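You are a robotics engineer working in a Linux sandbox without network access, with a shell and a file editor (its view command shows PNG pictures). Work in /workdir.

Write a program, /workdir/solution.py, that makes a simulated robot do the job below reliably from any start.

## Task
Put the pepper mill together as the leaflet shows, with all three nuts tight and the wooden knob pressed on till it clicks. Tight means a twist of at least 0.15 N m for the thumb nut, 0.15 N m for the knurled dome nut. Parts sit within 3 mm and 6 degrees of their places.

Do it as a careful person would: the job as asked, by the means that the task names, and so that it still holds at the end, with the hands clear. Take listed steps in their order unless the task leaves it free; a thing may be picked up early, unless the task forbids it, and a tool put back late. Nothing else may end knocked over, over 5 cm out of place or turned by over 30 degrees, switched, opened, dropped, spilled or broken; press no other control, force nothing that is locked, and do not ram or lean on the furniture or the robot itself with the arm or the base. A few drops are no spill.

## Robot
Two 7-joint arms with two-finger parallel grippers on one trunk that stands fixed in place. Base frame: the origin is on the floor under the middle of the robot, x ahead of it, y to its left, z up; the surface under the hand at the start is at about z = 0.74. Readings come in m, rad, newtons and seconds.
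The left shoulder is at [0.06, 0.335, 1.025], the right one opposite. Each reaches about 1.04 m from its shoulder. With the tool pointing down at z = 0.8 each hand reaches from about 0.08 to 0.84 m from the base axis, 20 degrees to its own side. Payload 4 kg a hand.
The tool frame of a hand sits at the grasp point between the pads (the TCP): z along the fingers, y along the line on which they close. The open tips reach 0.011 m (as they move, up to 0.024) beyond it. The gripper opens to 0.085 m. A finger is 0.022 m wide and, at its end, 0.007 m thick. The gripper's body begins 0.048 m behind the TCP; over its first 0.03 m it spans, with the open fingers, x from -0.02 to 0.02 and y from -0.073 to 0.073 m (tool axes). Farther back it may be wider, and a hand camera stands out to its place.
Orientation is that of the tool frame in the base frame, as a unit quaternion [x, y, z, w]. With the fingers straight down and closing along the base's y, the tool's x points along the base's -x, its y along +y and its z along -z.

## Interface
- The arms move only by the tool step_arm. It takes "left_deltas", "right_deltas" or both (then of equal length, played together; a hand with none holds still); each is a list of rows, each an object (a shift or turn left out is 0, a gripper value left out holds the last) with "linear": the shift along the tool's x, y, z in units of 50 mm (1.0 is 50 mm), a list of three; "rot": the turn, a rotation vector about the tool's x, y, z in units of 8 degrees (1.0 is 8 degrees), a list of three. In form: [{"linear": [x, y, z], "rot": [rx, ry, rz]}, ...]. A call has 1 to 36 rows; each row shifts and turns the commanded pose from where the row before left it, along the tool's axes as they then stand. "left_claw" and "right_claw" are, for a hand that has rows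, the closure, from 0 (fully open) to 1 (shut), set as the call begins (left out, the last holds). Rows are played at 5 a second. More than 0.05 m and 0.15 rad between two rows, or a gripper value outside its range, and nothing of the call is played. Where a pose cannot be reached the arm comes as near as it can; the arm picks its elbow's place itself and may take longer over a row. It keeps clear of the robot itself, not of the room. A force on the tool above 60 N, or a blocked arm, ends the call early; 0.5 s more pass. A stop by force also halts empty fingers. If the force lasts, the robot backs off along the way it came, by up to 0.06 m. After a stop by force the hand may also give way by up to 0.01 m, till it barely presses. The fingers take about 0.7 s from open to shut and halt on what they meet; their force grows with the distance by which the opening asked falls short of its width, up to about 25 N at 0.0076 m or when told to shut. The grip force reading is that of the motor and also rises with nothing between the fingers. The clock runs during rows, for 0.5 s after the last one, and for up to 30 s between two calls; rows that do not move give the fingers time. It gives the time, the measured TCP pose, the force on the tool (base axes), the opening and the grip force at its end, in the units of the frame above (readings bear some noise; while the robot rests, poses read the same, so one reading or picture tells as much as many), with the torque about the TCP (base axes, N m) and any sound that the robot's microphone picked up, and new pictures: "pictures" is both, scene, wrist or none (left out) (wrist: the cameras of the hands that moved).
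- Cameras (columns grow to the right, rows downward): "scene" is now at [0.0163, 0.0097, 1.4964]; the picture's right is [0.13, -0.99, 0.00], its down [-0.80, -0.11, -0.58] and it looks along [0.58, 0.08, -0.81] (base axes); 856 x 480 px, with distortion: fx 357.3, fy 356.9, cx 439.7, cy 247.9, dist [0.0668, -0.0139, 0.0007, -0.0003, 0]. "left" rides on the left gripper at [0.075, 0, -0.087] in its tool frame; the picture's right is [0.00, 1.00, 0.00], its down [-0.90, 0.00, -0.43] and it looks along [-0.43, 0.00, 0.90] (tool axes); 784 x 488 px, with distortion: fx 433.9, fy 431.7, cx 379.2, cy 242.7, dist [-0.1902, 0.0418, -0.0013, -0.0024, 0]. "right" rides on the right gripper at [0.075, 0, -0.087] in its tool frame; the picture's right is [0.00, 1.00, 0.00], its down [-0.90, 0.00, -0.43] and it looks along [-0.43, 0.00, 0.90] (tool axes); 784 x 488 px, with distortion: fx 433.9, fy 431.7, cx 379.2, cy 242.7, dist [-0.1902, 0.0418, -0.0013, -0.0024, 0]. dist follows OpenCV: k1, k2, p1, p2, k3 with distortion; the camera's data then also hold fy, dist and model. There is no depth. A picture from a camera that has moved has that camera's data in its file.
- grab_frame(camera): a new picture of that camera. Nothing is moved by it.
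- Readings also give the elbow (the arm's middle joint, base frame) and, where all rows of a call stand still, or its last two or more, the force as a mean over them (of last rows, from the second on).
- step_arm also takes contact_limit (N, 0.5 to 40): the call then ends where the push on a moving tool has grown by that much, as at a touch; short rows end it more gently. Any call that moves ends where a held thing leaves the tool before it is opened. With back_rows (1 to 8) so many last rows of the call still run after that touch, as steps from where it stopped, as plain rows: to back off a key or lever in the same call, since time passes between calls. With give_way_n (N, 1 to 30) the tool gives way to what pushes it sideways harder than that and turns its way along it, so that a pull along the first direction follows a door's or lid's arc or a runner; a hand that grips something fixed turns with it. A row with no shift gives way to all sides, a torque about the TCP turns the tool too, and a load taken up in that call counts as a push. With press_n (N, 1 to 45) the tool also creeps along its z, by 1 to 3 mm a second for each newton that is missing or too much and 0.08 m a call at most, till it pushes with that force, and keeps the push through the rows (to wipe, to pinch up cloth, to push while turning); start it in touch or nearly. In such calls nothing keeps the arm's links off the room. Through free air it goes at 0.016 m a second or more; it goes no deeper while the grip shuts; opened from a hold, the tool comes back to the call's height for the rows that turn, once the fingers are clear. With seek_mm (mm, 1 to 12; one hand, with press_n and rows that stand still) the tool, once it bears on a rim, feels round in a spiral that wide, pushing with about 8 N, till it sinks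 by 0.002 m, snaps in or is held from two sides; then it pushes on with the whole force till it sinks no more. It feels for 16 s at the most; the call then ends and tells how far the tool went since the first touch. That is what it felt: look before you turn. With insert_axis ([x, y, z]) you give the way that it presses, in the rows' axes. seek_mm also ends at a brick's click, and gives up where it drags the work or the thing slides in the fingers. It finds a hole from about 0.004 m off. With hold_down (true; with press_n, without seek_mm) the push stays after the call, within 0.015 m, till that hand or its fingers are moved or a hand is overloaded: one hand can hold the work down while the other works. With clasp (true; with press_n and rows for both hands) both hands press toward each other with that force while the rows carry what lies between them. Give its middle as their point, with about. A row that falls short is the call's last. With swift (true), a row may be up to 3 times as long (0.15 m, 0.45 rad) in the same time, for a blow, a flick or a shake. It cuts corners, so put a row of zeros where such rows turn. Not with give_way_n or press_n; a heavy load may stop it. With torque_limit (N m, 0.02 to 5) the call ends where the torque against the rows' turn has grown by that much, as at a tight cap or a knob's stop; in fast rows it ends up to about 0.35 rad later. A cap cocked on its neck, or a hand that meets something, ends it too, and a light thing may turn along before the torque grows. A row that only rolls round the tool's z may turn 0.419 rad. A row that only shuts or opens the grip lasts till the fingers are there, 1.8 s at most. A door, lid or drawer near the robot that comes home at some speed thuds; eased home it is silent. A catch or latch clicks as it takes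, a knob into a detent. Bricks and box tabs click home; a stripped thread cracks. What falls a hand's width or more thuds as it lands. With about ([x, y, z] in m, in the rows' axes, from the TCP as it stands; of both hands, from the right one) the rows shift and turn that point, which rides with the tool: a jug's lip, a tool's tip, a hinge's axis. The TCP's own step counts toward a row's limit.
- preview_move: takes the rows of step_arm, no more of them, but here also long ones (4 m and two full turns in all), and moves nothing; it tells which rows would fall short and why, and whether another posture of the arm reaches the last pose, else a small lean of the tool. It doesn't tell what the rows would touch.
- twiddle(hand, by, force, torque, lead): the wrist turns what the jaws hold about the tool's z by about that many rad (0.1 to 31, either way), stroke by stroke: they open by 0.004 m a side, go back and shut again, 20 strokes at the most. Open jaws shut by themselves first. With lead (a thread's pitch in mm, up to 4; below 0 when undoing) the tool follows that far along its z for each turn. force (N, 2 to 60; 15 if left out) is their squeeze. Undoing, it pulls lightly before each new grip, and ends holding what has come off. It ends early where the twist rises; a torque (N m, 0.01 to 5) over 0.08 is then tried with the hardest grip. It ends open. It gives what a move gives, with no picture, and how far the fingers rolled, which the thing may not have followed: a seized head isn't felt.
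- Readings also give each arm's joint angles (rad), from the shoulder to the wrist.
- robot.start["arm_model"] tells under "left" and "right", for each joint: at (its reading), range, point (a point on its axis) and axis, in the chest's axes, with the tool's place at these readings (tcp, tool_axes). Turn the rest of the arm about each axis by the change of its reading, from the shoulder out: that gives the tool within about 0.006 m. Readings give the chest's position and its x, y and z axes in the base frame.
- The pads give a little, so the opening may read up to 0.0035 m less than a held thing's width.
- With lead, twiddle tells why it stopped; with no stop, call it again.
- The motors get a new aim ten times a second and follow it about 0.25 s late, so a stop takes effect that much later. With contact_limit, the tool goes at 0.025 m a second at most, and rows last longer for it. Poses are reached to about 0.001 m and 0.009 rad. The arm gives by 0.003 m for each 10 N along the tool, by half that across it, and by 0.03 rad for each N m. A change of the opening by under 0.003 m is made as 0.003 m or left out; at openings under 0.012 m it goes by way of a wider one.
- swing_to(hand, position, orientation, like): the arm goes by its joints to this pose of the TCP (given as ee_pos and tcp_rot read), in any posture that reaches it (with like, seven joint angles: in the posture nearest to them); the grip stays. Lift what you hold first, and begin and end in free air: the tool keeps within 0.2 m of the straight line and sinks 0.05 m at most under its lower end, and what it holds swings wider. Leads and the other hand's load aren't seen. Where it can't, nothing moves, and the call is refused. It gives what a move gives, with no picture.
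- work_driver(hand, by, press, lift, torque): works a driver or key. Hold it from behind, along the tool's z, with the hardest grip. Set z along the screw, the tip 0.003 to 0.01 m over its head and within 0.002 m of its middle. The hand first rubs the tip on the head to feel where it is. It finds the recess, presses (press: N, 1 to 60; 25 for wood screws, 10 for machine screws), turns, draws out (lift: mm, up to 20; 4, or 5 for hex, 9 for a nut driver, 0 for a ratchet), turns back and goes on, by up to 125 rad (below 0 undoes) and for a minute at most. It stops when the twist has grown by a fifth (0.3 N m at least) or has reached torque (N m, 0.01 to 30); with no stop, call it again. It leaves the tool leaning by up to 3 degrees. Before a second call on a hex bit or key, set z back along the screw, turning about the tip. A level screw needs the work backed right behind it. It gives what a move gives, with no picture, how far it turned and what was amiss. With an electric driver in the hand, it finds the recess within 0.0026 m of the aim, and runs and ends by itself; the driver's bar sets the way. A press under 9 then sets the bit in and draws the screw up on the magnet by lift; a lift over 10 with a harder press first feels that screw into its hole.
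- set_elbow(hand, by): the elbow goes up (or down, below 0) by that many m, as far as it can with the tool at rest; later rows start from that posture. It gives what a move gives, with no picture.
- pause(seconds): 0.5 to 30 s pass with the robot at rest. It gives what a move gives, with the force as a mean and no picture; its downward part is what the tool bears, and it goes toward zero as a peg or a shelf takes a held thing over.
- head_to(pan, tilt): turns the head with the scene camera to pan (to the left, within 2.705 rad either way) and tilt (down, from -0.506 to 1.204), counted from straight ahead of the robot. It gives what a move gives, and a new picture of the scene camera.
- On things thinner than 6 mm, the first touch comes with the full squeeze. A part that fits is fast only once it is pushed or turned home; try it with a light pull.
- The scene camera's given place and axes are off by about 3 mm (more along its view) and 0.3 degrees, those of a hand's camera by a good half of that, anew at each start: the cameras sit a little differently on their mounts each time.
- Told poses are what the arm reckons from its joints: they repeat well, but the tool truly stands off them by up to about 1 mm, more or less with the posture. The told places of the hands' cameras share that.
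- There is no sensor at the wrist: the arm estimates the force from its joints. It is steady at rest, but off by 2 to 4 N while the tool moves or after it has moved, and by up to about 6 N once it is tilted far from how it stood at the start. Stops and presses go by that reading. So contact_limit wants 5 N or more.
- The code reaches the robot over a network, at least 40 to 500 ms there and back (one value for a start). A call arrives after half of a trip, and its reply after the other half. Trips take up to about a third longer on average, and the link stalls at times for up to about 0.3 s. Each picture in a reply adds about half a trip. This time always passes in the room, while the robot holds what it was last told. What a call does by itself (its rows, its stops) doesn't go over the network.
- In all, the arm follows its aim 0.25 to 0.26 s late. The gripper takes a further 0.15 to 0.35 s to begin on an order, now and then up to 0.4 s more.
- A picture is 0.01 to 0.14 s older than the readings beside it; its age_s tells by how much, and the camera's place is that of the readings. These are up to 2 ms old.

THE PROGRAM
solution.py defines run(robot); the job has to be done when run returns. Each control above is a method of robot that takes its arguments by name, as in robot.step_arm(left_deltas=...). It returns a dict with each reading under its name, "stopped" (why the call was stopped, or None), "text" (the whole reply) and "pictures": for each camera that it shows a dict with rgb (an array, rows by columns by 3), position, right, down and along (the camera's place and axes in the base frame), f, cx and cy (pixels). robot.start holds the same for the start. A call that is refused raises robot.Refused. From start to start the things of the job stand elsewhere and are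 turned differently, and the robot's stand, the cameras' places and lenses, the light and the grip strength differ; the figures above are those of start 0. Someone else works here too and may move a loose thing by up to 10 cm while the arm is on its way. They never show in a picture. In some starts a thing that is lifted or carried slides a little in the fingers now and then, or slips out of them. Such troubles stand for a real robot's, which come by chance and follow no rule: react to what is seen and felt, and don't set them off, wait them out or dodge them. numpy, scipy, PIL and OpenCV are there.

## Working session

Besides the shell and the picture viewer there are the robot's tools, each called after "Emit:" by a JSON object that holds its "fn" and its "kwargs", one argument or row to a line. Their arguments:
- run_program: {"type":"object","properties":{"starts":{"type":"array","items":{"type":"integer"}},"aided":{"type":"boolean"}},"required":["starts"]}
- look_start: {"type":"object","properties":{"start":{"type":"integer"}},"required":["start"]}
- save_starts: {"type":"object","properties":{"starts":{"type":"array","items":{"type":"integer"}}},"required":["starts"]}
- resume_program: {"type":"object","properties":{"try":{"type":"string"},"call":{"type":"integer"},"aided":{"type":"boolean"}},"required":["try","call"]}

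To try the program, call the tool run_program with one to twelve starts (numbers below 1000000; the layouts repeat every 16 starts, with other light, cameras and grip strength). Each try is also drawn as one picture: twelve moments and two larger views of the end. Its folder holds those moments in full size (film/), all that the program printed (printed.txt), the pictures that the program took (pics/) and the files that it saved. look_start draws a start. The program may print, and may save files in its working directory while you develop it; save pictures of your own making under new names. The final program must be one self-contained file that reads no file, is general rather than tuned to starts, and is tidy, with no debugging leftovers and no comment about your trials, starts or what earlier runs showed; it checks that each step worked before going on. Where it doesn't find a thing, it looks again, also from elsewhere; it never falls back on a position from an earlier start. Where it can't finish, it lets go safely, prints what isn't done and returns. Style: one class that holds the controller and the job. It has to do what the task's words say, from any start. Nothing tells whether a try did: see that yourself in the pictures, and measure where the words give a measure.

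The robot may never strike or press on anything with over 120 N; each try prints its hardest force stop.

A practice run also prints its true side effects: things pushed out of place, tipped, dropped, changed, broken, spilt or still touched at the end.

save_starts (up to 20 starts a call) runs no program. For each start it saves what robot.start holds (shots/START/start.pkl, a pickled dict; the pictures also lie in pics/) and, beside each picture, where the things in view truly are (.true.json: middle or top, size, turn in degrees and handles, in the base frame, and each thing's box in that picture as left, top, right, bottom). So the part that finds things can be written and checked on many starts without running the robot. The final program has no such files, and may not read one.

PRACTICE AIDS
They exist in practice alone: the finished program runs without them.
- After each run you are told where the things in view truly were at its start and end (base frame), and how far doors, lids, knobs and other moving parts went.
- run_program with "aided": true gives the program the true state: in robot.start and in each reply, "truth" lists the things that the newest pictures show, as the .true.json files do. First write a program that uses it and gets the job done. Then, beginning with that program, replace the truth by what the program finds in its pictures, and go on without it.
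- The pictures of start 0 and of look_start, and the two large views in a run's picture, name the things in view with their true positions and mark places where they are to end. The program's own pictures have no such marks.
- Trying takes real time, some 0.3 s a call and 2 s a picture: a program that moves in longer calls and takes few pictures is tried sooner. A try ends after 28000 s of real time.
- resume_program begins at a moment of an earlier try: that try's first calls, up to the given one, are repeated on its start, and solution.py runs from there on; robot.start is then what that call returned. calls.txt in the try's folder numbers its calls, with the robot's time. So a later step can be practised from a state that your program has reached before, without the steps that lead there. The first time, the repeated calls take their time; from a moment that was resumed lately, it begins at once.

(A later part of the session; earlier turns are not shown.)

```bash
cd /workdir && ls -la . src dev && cat src/a_geometry.py src/b_parts.py
```

```text
.:
total 80
drwxr-xr-x  8 agent agent  4096 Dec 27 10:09 .
drwxr-xr-x 22 root  root   4096 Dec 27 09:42 ..
drwxr-xr-x  2 agent agent  4096 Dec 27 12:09 dev
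drwxr-xr-x  2 agent agent  4096 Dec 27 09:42 pics
drwxr-xr-x 24 agent agent  4096 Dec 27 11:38 runs
drwxr-xr-x 18 agent agent  4096 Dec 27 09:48 shots
-rw-r--r--  1 agent agent 46115 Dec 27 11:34 solution.py
drwxr-xr-x  2 agent agent  4096 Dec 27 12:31 src
drwxr-xr-x  3 agent agent  4096 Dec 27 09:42 start0

dev:
total 100
drwxr-xr-x 2 agent agent  4096 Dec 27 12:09 .
drwxr-xr-x 8 agent agent  4096 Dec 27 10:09 ..
-rw-r--r-- 1 agent agent  2590 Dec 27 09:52 base.py
-rwxr-xr-x 1 agent agent   391 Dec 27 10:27 build.sh
-rw-r--r-- 1 agent agent  2529 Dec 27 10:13 collect.py
-rw-r--r-- 1 agent agent  1221 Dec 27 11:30 crops.py
-rw-r--r-- 1 agent agent 11999 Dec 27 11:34 explore.py
-rw-r--r-- 1 agent agent   602 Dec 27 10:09 fit0.py
-rw-r--r-- 1 agent agent   514 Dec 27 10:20 fit1.py
-rw-r--r-- 1 agent agent   445 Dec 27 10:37 gv.py
-rw-r--r-- 1 agent agent  3718 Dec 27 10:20 lib.py
-rw-r--r-- 1 agent agent  2099 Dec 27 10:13 meas.py
-rw-r--r-- 1 agent agent   642 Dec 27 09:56 mont.py
-rw-r--r-- 1 agent agent   523 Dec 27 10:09 pad0.py
-rw-r--r-- 1 agent agent  1386 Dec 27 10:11 pad1.py
-rwxr-xr-x 1 agent agent    83 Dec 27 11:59 py
-rw-r--r-- 1 agent agent  2206 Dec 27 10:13 rec.py
-rw-r--r-- 1 agent agent  1258 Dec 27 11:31 sets.py
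-rw-r--r-- 1 agent agent  1655 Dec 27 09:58 t1.py
-rw-r--r-- 1 agent agent  2335 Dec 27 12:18 t_search.py
-rw-r--r-- 1 agent agent   698 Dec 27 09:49 truth.py
-rw-r--r-- 1 agent agent  4784 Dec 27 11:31 tune.py

src:
total 72
drwxr-xr-x 2 agent agent  4096 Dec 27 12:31 .
drwxr-xr-x 8 agent agent  4096 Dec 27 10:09 ..
-rw-r--r-- 1 agent agent  8776 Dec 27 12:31 a_geometry.py
-rw-r--r-- 1 agent agent 10442 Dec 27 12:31 b_parts.py
-rw-r--r-- 1 agent agent 10995 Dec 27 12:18 c_vision.py
-rw-r--r-- 1 agent agent 12275 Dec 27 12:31 d_search.py
-rw-r--r-- 1 agent agent  6473 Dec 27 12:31 e_plan.py
-rw-r--r-- 1 agent agent  5997 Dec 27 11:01 k_control.py
"""Assembles the pepper mill with two arms, guided by the hand cameras and by touch.

Lengths are in mm and angles in degrees; a pose is a 4x4 matrix in the base frame.
"""
from functools import lru_cache
from itertools import product
from types import SimpleNamespace

import cv2
import numpy as np
from scipy.spatial import cKDTree
from scipy.spatial.transform import Rotation

X, Y, Z = np.eye(3)


# ---------------------------------------------------------------- poses

def unit(v):
    v = np.asarray(v, float)
    return v / np.maximum(np.linalg.norm(v, axis=-1, keepdims=True), 1e-12)


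def norm(v):
    return float(np.linalg.norm(v))


def pose(position=(0, 0, 0), rotation=None):
    T = np.eye(4)
    T[:3, 3] = position
    if rotation is not None:
        T[:3, :3] = rotation
    return T


def shift(x=0.0, y=0.0, z=0.0):
    return pose((x, y, z))


def turn(vector):
    """The pose that turns by a rotation vector."""
    return pose(rotation=cv2.Rodrigues(np.radians(np.asarray(vector, float)))[0])


def turn_vector(T):
    return np.degrees(Rotation.from_matrix(T[:3, :3]).as_rotvec())


def inverse(T):
    return pose(-T[:3, :3].T @ T[:3, 3], T[:3, :3].T)


def carry(T, points):
    return np.asarray(points, float) @ T[:3, :3].T + T[:3, 3]


def placed(T, position):
    return pose(position, T[:3, :3])


def moved(T, by):
    return placed(T, T[:3, 3] + by)


def angle(a, b):
    return float(np.degrees(np.arccos(np.clip(unit(a) @ unit(b), -1, 1))))


def bearing(v):
    return float(np.degrees(np.arctan2(v[1], v[0])))


def heading(degrees):
    return np.array([np.cos(np.radians(degrees)), np.sin(np.radians(degrees)), 0.0])


def wrapped(degrees, period=360.0):
    return (degrees + period / 2) % period - period / 2


def swing(a, b):
    """The shortest turn that takes direction a to direction b."""
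    axis = np.cross(a, b)
    return turn(unit(axis if norm(axis) > 1e-9 else X) * angle(a, b))


def pointing_down(yaw, pitch=0.0):
    """A tool whose camera faces the bearing yaw, its fingers raised that way by pitch."""
    return turn(Z * yaw) @ turn(-Y * pitch) @ np.diag([-1.0, 1.0, -1.0, 1.0])


# ---------------------------------------------------------------- shapes

def shape(edges=(), skin=(), bands=(), hulls=()):
    """Edge samples (place, direction, both faces' normals), skin samples (place, normal)
    and what blocks the sight: bands of revolution and convex hulls."""
    def stack(rows, *size):
        return np.concatenate([np.zeros((0, *size))] + [np.reshape(r, (-1, *size)) for r in rows])
    edges, skin = stack(edges, 4, 3), stack(skin, 2, 3)
    points = np.concatenate([edges[:, 0], skin[:, 0]])
    return SimpleNamespace(edges=edges, skin=skin, bands=stack(bands, 6), hulls=stack(hulls, 6, 4),
                           middle=(points.min(0) + points.max(0)) / 2)


def joined(*shapes):
    return shape(*([getattr(s, key) for s in shapes] for key in ("edges", "skin", "bands", "hulls")))


def posed(s, T):
    """The shape in another frame; one with bands may only be shifted and turned about z."""
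    R, p = T[:3, :3], T[:3, 3]
    edges, skin, hulls = s.edges @ R.T, s.skin @ R.T, s.hulls.copy()
    edges[:, 0] += p
    skin[:, 0] += p
    hulls[..., :3] = s.hulls[..., :3] @ R.T
    hulls[..., 3] += hulls[..., :3] @ p
    bands = s.bands + [0, 0, 0, p[2], 0, p[2]]
    bands[:, :2] = s.bands[:, :2] @ R[:2, :2].T + p[:2]
    return shape([edges], [skin], [bands], [hulls])


def bundle(*columns):
    return np.stack(np.broadcast_arrays(*columns), -2)


def steps(length, pitch):
    count = max(1, int(round(length / pitch)))
    return ((np.arange(count) + 0.5) / count)[:, None]


def spokes(count):
    a = 2 * np.pi * steps(count, 1)[:, 0]
    radial = np.stack([np.cos(a), np.sin(a), 0 * a], -1)
    return radial, np.cross(Z, radial)


def line(a, b, first, second, pitch=2.0):
    a, b = np.array(a, float), np.array(b, float)
    return bundle(a + steps(norm(b - a), pitch) * (b - a), unit(b - a), first, second)


def lathe(section, pitch=1.5):
    """A body of revolution about z from its closed counter-clockwise (r, z) section."""
    ends = np.array(section, float)
    runs = np.roll(ends, -1, 0) - ends
    normals = unit(runs[:, ::-1] * [1, -1])
    edges, skin, bands = [], [], []
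    for i, ((r, z), (dr, dz), (nr, nz)) in enumerate(zip(ends, runs, normals)):
        if r == 0 and dr == 0:
            continue
        bands.append([0, 0, r, z, r + dr, z + (dz or 0.02)])
        if r > 0:
            out, along = spokes(max(12, round(2 * np.pi * r / pitch)))
            before = normals[i - 1]
            edges.append(bundle(r * out + z * Z, along, nr * out + nz * Z, before[0] * out + before[1] * Z))
        out, along = spokes(36)
        for t in steps(np.hypot(dr, dz), pitch)[:, 0]:
            if dz:
                faces = [nr * unit(out + side * np.tan(np.pi / 36) * along) + nz * Z for side in (1, -1)]
                edges.append(bundle((r + t * dr) * out + (z + t * dz) * Z, unit(dr * out + dz * Z), *faces))
            ring, _ = spokes(max(4, round(2 * np.pi * (r + t * dr) / pitch)))
            skin.append(bundle((r + t * dr) * ring + (z + t * dz) * Z, nr * ring + nz * Z))
    return shape(edges, skin, bands)


def rod(radius, z0, z1):
    return lathe([(0, z0), (radius, z0), (radius, z1), (0, z1)])


def tube(inner, outer, z0, z1):
    return lathe([(inner, z0), (outer, z0), (outer, z1), (inner, z1)])


def block(x0, x1, y0, y1, z0, z1, pitch=2.5):
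    """A box that hides things and has a skin, but no edges."""
    low, high = np.array([x0, y0, z0], float), np.array([x1, y1, z1], float)
    skin = []
    for k in range(3):
        for level, sign in ((low[k], -1), (high[k], 1)):
            spans = [[level] if j == k else np.linspace(low[j], high[j], 2 + int((high[j] - low[j]) / pitch))
                     for j in range(3)]
            skin.append(bundle(np.stack(np.meshgrid(*spans), -1).reshape(-1, 3), sign * np.eye(3)[k]))
    planes = np.c_[np.r_[np.eye(3), -np.eye(3)], np.r_[high, -low]]
    return shape(skin=skin, hulls=[planes])


def frame(corners, z0, z1, pitch=2.0):
    """The edges of an upright prism with counter-clockwise corners."""
    corners = np.c_[np.array(corners, float), np.zeros(len(corners))]
    nexts = np.roll(corners, -1, 0)
    out = unit(np.cross(nexts - corners, Z))
    edges = []
    for i, (a, b) in enumerate(zip(corners, nexts)):
        edges += [line(a + z1 * Z, b + z1 * Z, Z, out[i], pitch), line(a + z0 * Z, b + z0 * Z, -Z, out[i], pitch),
                  line(a + z0 * Z, a + z1 * Z, out[i - 1], out[i], pitch)]
    return shape(edges)


def rectangle(x0, x1, y0, y1):
    return [(x0, y0), (x1, y0), (x1, y1), (x0, y1)]


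def box(x0, x1, y0, y1, z0, z1, pitch=2.0):
    return joined(block(x0, x1, y0, y1, z0, z1), frame(rectangle(x0, x1, y0, y1), z0, z1, pitch))


def mark(corners, normal, pitch=2.0):
    """A closed line on a face: the mouth of a hole or the border of a label."""
    corners = np.array(corners, float)
    return shape([line(a, b, normal, unit(normal + 2 * unit(np.cross(normal, b - a))), pitch)
                  for a, b in zip(corners, np.roll(corners, -1, 0))])


def mouths(corners, z0, z1, pitch=1.5):
    """Both ends of a hole through a plate."""
    return joined(*(mark([(x, y, z) for x, y in corners], normal, pitch) for z, normal in ((z0, -Z), (z1, Z))))


def circle(radius, x=0.0):
    count = max(12, round(4 * radius))
    return spokes(count)[0][:, :2] * radius / np.cos(np.pi / count) + (x, 0)


def blocked(s, points, eye):
    """For each point, whether the shape stands between it and the eye."""
    rays = eye - points
    hit = np.zeros(len(points), bool)
    with np.errstate(all="ignore"):
        if len(s.bands):
            cx, cy, r0, z0, r1, z1 = s.bands.T
            slope = (r1 - r0) / (z1 - z0)
            px, py, pz = points[:, :1] - cx, points[:, 1:2] - cy, points[:, 2:]
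            dx, dy, dz = rays[:, :1], rays[:, 1:2], rays[:, 2:]
            r, dr = r0 + slope * (pz - z0), slope * dz
            a, b, c = dx * dx + dy * dy - dr * dr, px * dx + py * dy - r * dr, px * px + py * py - r * r
            root = np.sqrt(b * b - a * c)
            for t in ((-b - root) / a, (-b + root) / a):
                z = pz + t * dz
                hit |= ((t > 0) & (t < 1) & ((z - z0) * (z - z1) <= 0)).any(1)
        if len(s.hulls):
            planes = s.hulls.reshape(-1, 4)
            rate = (rays @ planes[:, :3].T).reshape(-1, len(s.hulls), 6) + 1e-9
            t = (planes[:, 3] - points @ planes[:, :3].T).reshape(rate.shape) / rate
            enter, leave = np.where(rate < 0, t, 0).max(2), np.where(rate > 0, t, 1).min(2)
            hit |= (np.maximum(enter, 0) < np.minimum(leave, 1)).any(1)
    return hit


# ---------------------------------------------------------------- the gripper

def tip_reach(gap):
    """How far the finger tips stand beyond the TCP at this opening."""
    return np.sqrt(57.15 ** 2 - (gap / 2 - 4.9) ** 2) - 32.0


def link(a, b, half_width, half_thickness):
    """A bar between two (y, z) points of the tool frame."""
    run = np.subtract(b, a)
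    bar = block(-half_width, half_width, -half_thickness, norm(run) + half_thickness,
                -half_thickness, half_thickness, 5.0)
    return posed(bar, shift(0, *a) @ turn(X * bearing(run)))


@lru_cache(maxsize=None)
def gripper_at(gap):
    half, tip = gap / 2, tip_reach(gap)
    finger = joined(block(-11, 11, half, half + 7.6, tip - 38, tip),
                    block(-11, 11, half + 7.6, half + 14, tip - 38, tip - 5.5, 4.0),
                    block(-15, 15, half, half + 18, tip - 57, tip - 35, 5.0),
                    block(-14, 14, half + 18, half + 33, tip - 57, tip - 42, 5.0),
                    link((half + 8, tip - 61), (13, -82), 19.5, 7.5),
                    link((half + 26, tip - 50), (62, -68 - gap / 5), 13.5, 7.5))
    return joined(finger, posed(finger, turn(Z * 180)),
                  block(-15, 15, -42, 42, -100, -48, 6.0), block(-39, 39, -39, 39, -330, -100, 12.0),
                  block(-56, -30, -18, 18, -121, -81, 7.0), block(60, 98, -20, 20, -118, -92, 7.0),
                  block(35, 86, -49, 49, -169, -142, 9.0), block(82, 98, -20, 20, -92, -90, 7.0))


def gripper(gap):
    return gripper_at(round(float(gap) * 2) / 2)


def thinned(points, sizes):
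    """One point of each voxel: the one that sticks out most, forward and sideways."""
    order = np.argsort(-points[:, 2] - np.hypot(*points.T[:2]))
    voxels = np.floor(points / np.reshape(sizes, (-1, 1)))[order]
    return points[order[np.unique(voxels, axis=0, return_index=True)[1]]]


@lru_cache(maxsize=None)
def gripper_points(gap):
    """Points of the gripper, each with the headroom that it should keep: the tips need the least."""
    points = gripper(gap).skin[:, 0]
    behind = tip_reach(gap) - points[:, 2]
    points = np.r_[thinned(points[behind < 20], 4), thinned(points[behind >= 20], 9)]
    return np.c_[points, np.minimum(8, 0.6 + 0.2 * (tip_reach(gap) - points[:, 2]))]


def pad_edges(gap):
    """The lines of the finger pads that the hand's own camera sees sharply."""
    half, tip = gap / 2, tip_reach(gap)
    runs = [((11, half + 1.6, tip - 35), (11, half + 1.6, tip - 2), 1.5),
            ((11, half + 6.7, tip - 33), (11, half + 6.7, tip - 2), 1.5),
            ((11, half + 2.5, tip), (11, half + 6, tip), 0.45),
            ((-10.7, half, tip - 35), (-10.7, half, tip - 4), 1.5),
            ((-8, half, tip), (8, half, tip), 1.2)]
    return shape([line(np.multiply(a, (1, side, 1)), np.multiply(b, (1, side, 1)), unit(X - Z), unit(Z - X), pitch)
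                  for a, b, pitch in runs for side in (1, -1)])


# ---------------------------------------------------------------- the arms

HANDS = ("left", "right")
SIDE = {"left": 1, "right": -1}
OTHER = {"left": "right", "right": "left"}
CAMERA, SIGHT, SIGHT_ANGLE = np.array([75.0, 0, -87]), unit([-0.43, 0, 0.903]), 25.5
UPPER_ARM, FOREARM, WRIST_TO_TCP = 421.0, 314.4, 309.5


def posture(hand, shoulder, T):
    """With the elbow up: the wrist's distance from the shoulder, its bend and its roll (0 to 360)."""
    tool_z = T[:3, 2]
    arm = T[:3, 3] - WRIST_TO_TCP * tool_z - shoulder
    stretch, way = norm(arm), unit(arm)
    along = min(UPPER_ARM, (stretch ** 2 + UPPER_ARM ** 2 - FOREARM ** 2) / (2 * stretch))
    elbow = along * way + np.sqrt(UPPER_ARM ** 2 - along ** 2) * unit(Z - way[2] * way)
    forearm = unit(arm - elbow)
    roll = SIDE[hand] * np.degrees(np.arctan2(forearm @ T[:3, 1], -forearm @ T[:3, 0]))
    return stretch, angle(forearm, tool_z), -roll % 360


def eye_pose(target, distance, yaw, tilt):
    """The tool's pose at which its camera looks at the target toward yaw, tilt degrees off straight down."""
    R = pointing_down(yaw, tilt - SIGHT_ANGLE)
    return placed(R, target - carry(R, CAMERA + distance * SIGHT))


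def lean_and_yaw(T):
    """A tool's orientation as a lean (rotation vector) from pointing down at some yaw."""
    lean = swing(-Z, T[:3, 2])
    return turn_vector(lean), bearing(-(inverse(lean) @ T)[:3, 0])


# ---------------------------------------------------------------- the mill's parts

TABLE, BOARD, RIBS = 740.0, 748.0, 756.0
DECK, SHOULDER, POST_TOP, POST_X = 74.6, 114.8, 134.6, 50.0
CRANK_ARM = 78.0


def case_shape():
    """Its x points to the right of someone who faces the drawer's opening."""
    body = [block(-60, -20.5, -60, 60, 6, DECK), block(20.5, 60, -60, 60, 6, DECK),
            block(-20.5, 20.5, -60, -20.5, 6, DECK), block(-20.5, 20.5, 20.5, 60, 6, DECK),
            frame(rectangle(-59.8, 59.8, -59.9, 59.9), 5.5, DECK, 3.0), box(-69.8, 69.8, -59.9, 70, 0, 5.5, 3.0)]
    marks = [mark([(x, y, DECK) for x, y in rectangle(-20.5, 20.5, -20.5, 20.5)], Z),
             mark([(x, -60, z) for x, z in rectangle(-51.6, 51.6, 7.5, 43.6)], -Y, 3.0),
             mark([(x, -60, z) for x, z in rectangle(-25.7, 25.7, 46.5, 61.4)], -Y)]
    post = lathe([(0, DECK), (5.4, DECK), (5.4, SHOULDER), (3, SHOULDER), (3, POST_TOP - 1), (2, POST_TOP),
                  (0, POST_TOP)])
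    return joined(*body, *marks, tube(5.6, 9, 56, 64), *(posed(post, shift(side * POST_X)) for side in (-1, 1)))


def drawer_shape():
    """Its origin is under the middle of its front face, and y points into the case."""
    walls = [block(-49, -45.4, 6, 106, 0, 31), block(45.4, 49, 6, 106, 0, 31), block(-49, 49, 102.3, 106, 0, 31),
             block(-49, 49, 6, 106, 0, 3), box(-50.5, 50.5, 0, 6.4, 0, 34, 3.0), block(-6, 6, -18, -10, 11, 23)]
    rims = [frame(rectangle(-49, 49, 6.4, 106), 0, 30.8, 3.0),
            mark([(x, y, 30.8) for x, y in rectangle(-45.4, 45.4, 5, 102.3)], Z, 3.0)]
    knob = lathe([(0, 0), (3.6, 0), (3.6, 7.5), (7.3, 11.5), (7.3, 17), (6.3, 18), (0, 18)])
    knob = posed(shape([knob.edges]), shift(z=17) @ turn(X * 90))
    return joined(*walls, *rims, knob)


def crank_shape():
    """Its origin is under the square hole."""
    side = [(-11, 7.5), (-9.8, 9.8), (-7, 11), (9, 11), (80, 7.4), (84, 5.4), (86, 2)]
    return joined(frame([(x, -y) for x, y in side] + side[::-1], 0, 7.8), block(-10, 30, -10, 10, 0, 7.8),
                  block(30, 84, -7.2, 7.2, 0, 7.8), mouths(rectangle(-4, 4, -4, 4), 0, 7.8),
                  posed(rod(3, 7.8, 26), shift(CRANK_ARM)))


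def dome_shape():
    lobes = [radius * heading(45 * k + offset)[:2] for k in range(8)
             for radius, offset in ((12.4, -3), (12.4, 3), (11.1, 22.5))]
    core = lathe([(3, 0), (10.9, 0), (10.9, 12), (3, 12)])
    cap = lathe([(0, 12), (10.3, 12), (9.2, 15.2), (6.8, 17.4), (3.6, 18.6), (0, 19)])
    return joined(frame(lobes, 0, 12, 1.8), shape(skin=[core.skin], bands=[core.bands]), cap)


def board_shape():
    corners = [turn(Z * quarter)[:2, :2] @ ((106, 106) + 14 * heading(a)[:2])
               for quarter in (0, 90, 180, 270) for a in (0, 30, 60, 90)]
    return joined(frame(corners, 0, 8, 6.0), block(-119, 119, -119, 119, 0, 8, 4.0))


def leaflet_shape():
    """A sheet that leans back; its origin is the middle of its foot, and y points behind it."""
    sheet = joined(frame(rectangle(-210, 210, 0, 297), -0.5, 0, 5.0), block(-210, 210, 0, 297, -0.5, 0, 4.0))
    return posed(sheet, turn(X * 60))


SHAPES = {
    "board": board_shape(),
    "leaflet": leaflet_shape(),
    "case": case_shape(),
    "drawer": drawer_shape(),
    "burr": joined(box(-19.8, 19.8, -19.8, 19.8, 0, 30), mouths(circle(15.9), 0, 30)),
    "shaft": joined(rod(4.95, 0, 89.4), box(-3.5, 3.5, -3.5, 3.5, 89.4, 97.3, 1.5),
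                    lathe([(0, 97.3), (3, 97.3), (3, 107.7), (2, 108.7), (0, 108.7)])),
    "cone": lathe([(5.4, 0), (13.4, 0), (13.4, 3), (8.8, 20), (8.8, 42), (5.4, 42)]),
    "hopper": lathe([(29.1, 0), (31.5, 0), (31.5, 12.5), (42.4, 40), (40.3, 40), (29.1, 12.5)], 2.5),
    "bridge": joined(box(-63, 63, -11.95, 11.95, 0, 7.8), mouths(circle(8.1), 0, 7.8),
                     *(mouths(circle(3.5, side * POST_X), 0, 7.8) for side in (-1, 1))),
    "nut": lathe([(3.4, 0), (7.2, 0), (7.2, 4), (12.2, 4), (12.2, 13.7), (3.4, 13.7)]),
    "bush": lathe([(5.45, 0), (7.5, 0), (7.5, 8.2), (11.5, 8.2), (11.5, 16.6), (5.45, 16.6)]),
    "collar": tube(5.45, 17, 0, 7.6),
    "crank": crank_shape(),
    "dome": dome_shape(),
    "knob": lathe([(3, 0), (9.2, 0), (9.2, 18), (12.6, 19.6), (14.6, 22.5), (15.1, 26), (14.6, 29.3), (12.2, 32.2),
                   (7, 33.7), (0, 34), (0, 18), (3, 18)]),
}
HOLDER, HOLDER_PLACE = tube(6.2, 14, 0, 30), (90, 86, 8)
SHAPES["ribs"] = joined(block(-38, -30, 18, 108, 8, 16), block(26, 34, 18, 108, 8, 16))
SHAPES["peg"] = posed(rod(4.5, 8, 20), shift(75, -22))
SHAPES["holder"] = HOLDER

# Colours as log ratios (red/green, green/blue, brightness) to the table top's, and their spreads.
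PAINTS = {
    "wood": ((0.14, 0.0, -0.6), (0.09, 0.14, 0.35)),
    "copper": ((0.5, 0.38, -1.0), (0.16, 0.18, 0.5)),
    "brass": ((0.07, 0.58, -0.25), (0.11, 0.2, 0.55)),
    "black": ((-0.16, -0.26, -1.0), (0.08, 0.11, 0.35)),
    "iron": ((-0.14, -0.23, -0.55), (0.08, 0.11, 0.35)),
    "steel": ((-0.13, -0.22, -0.12), (0.07, 0.11, 0.33)),
    "white": ((-0.16, -0.25, 0.32), (0.05, 0.07, 0.35)),
}
PAINT_OF = {"board": "white", "leaflet": "white", "case": "wood", "drawer": "wood", "knob": "wood",
            "hopper": "copper", "nut": "brass", "bush": "brass", "bridge": "black", "crank": "black",
            "burr": "iron", "cone": "iron", "shaft": "steel", "collar": "steel", "dome": "steel"}

# The turn about its z after which a part that is not round looks the same.
PERIOD = {"board": 90, "leaflet": 360, "case": 360, "drawer": 360, "crank": 360, "bridge": 180, "burr": 90}

# The tilts at which things may come to rest.
TILTS = {"board": (0,), "leaflet": (0,), "case": (0,), "drawer": (0,), "bridge": (0,), "crank": (0,),
         "burr": (0, 90), "shaft": (0, 90), "collar": (0, 20), "hopper": (0, 15, 75, 180)}
ANY_TILT = (0, 22, 45, 70, 93, 180)

# The things that face the robot: their least yaw, and the span from there.
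YAWS = {"case": (-150, 120), "leaflet": (-110, 40)}
FLOORS = {"board": (TABLE,), "leaflet": (TABLE,), "case": (TABLE,),
          "bridge": (TABLE, BOARD, RIBS), "crank": (TABLE, BOARD, RIBS)}
```

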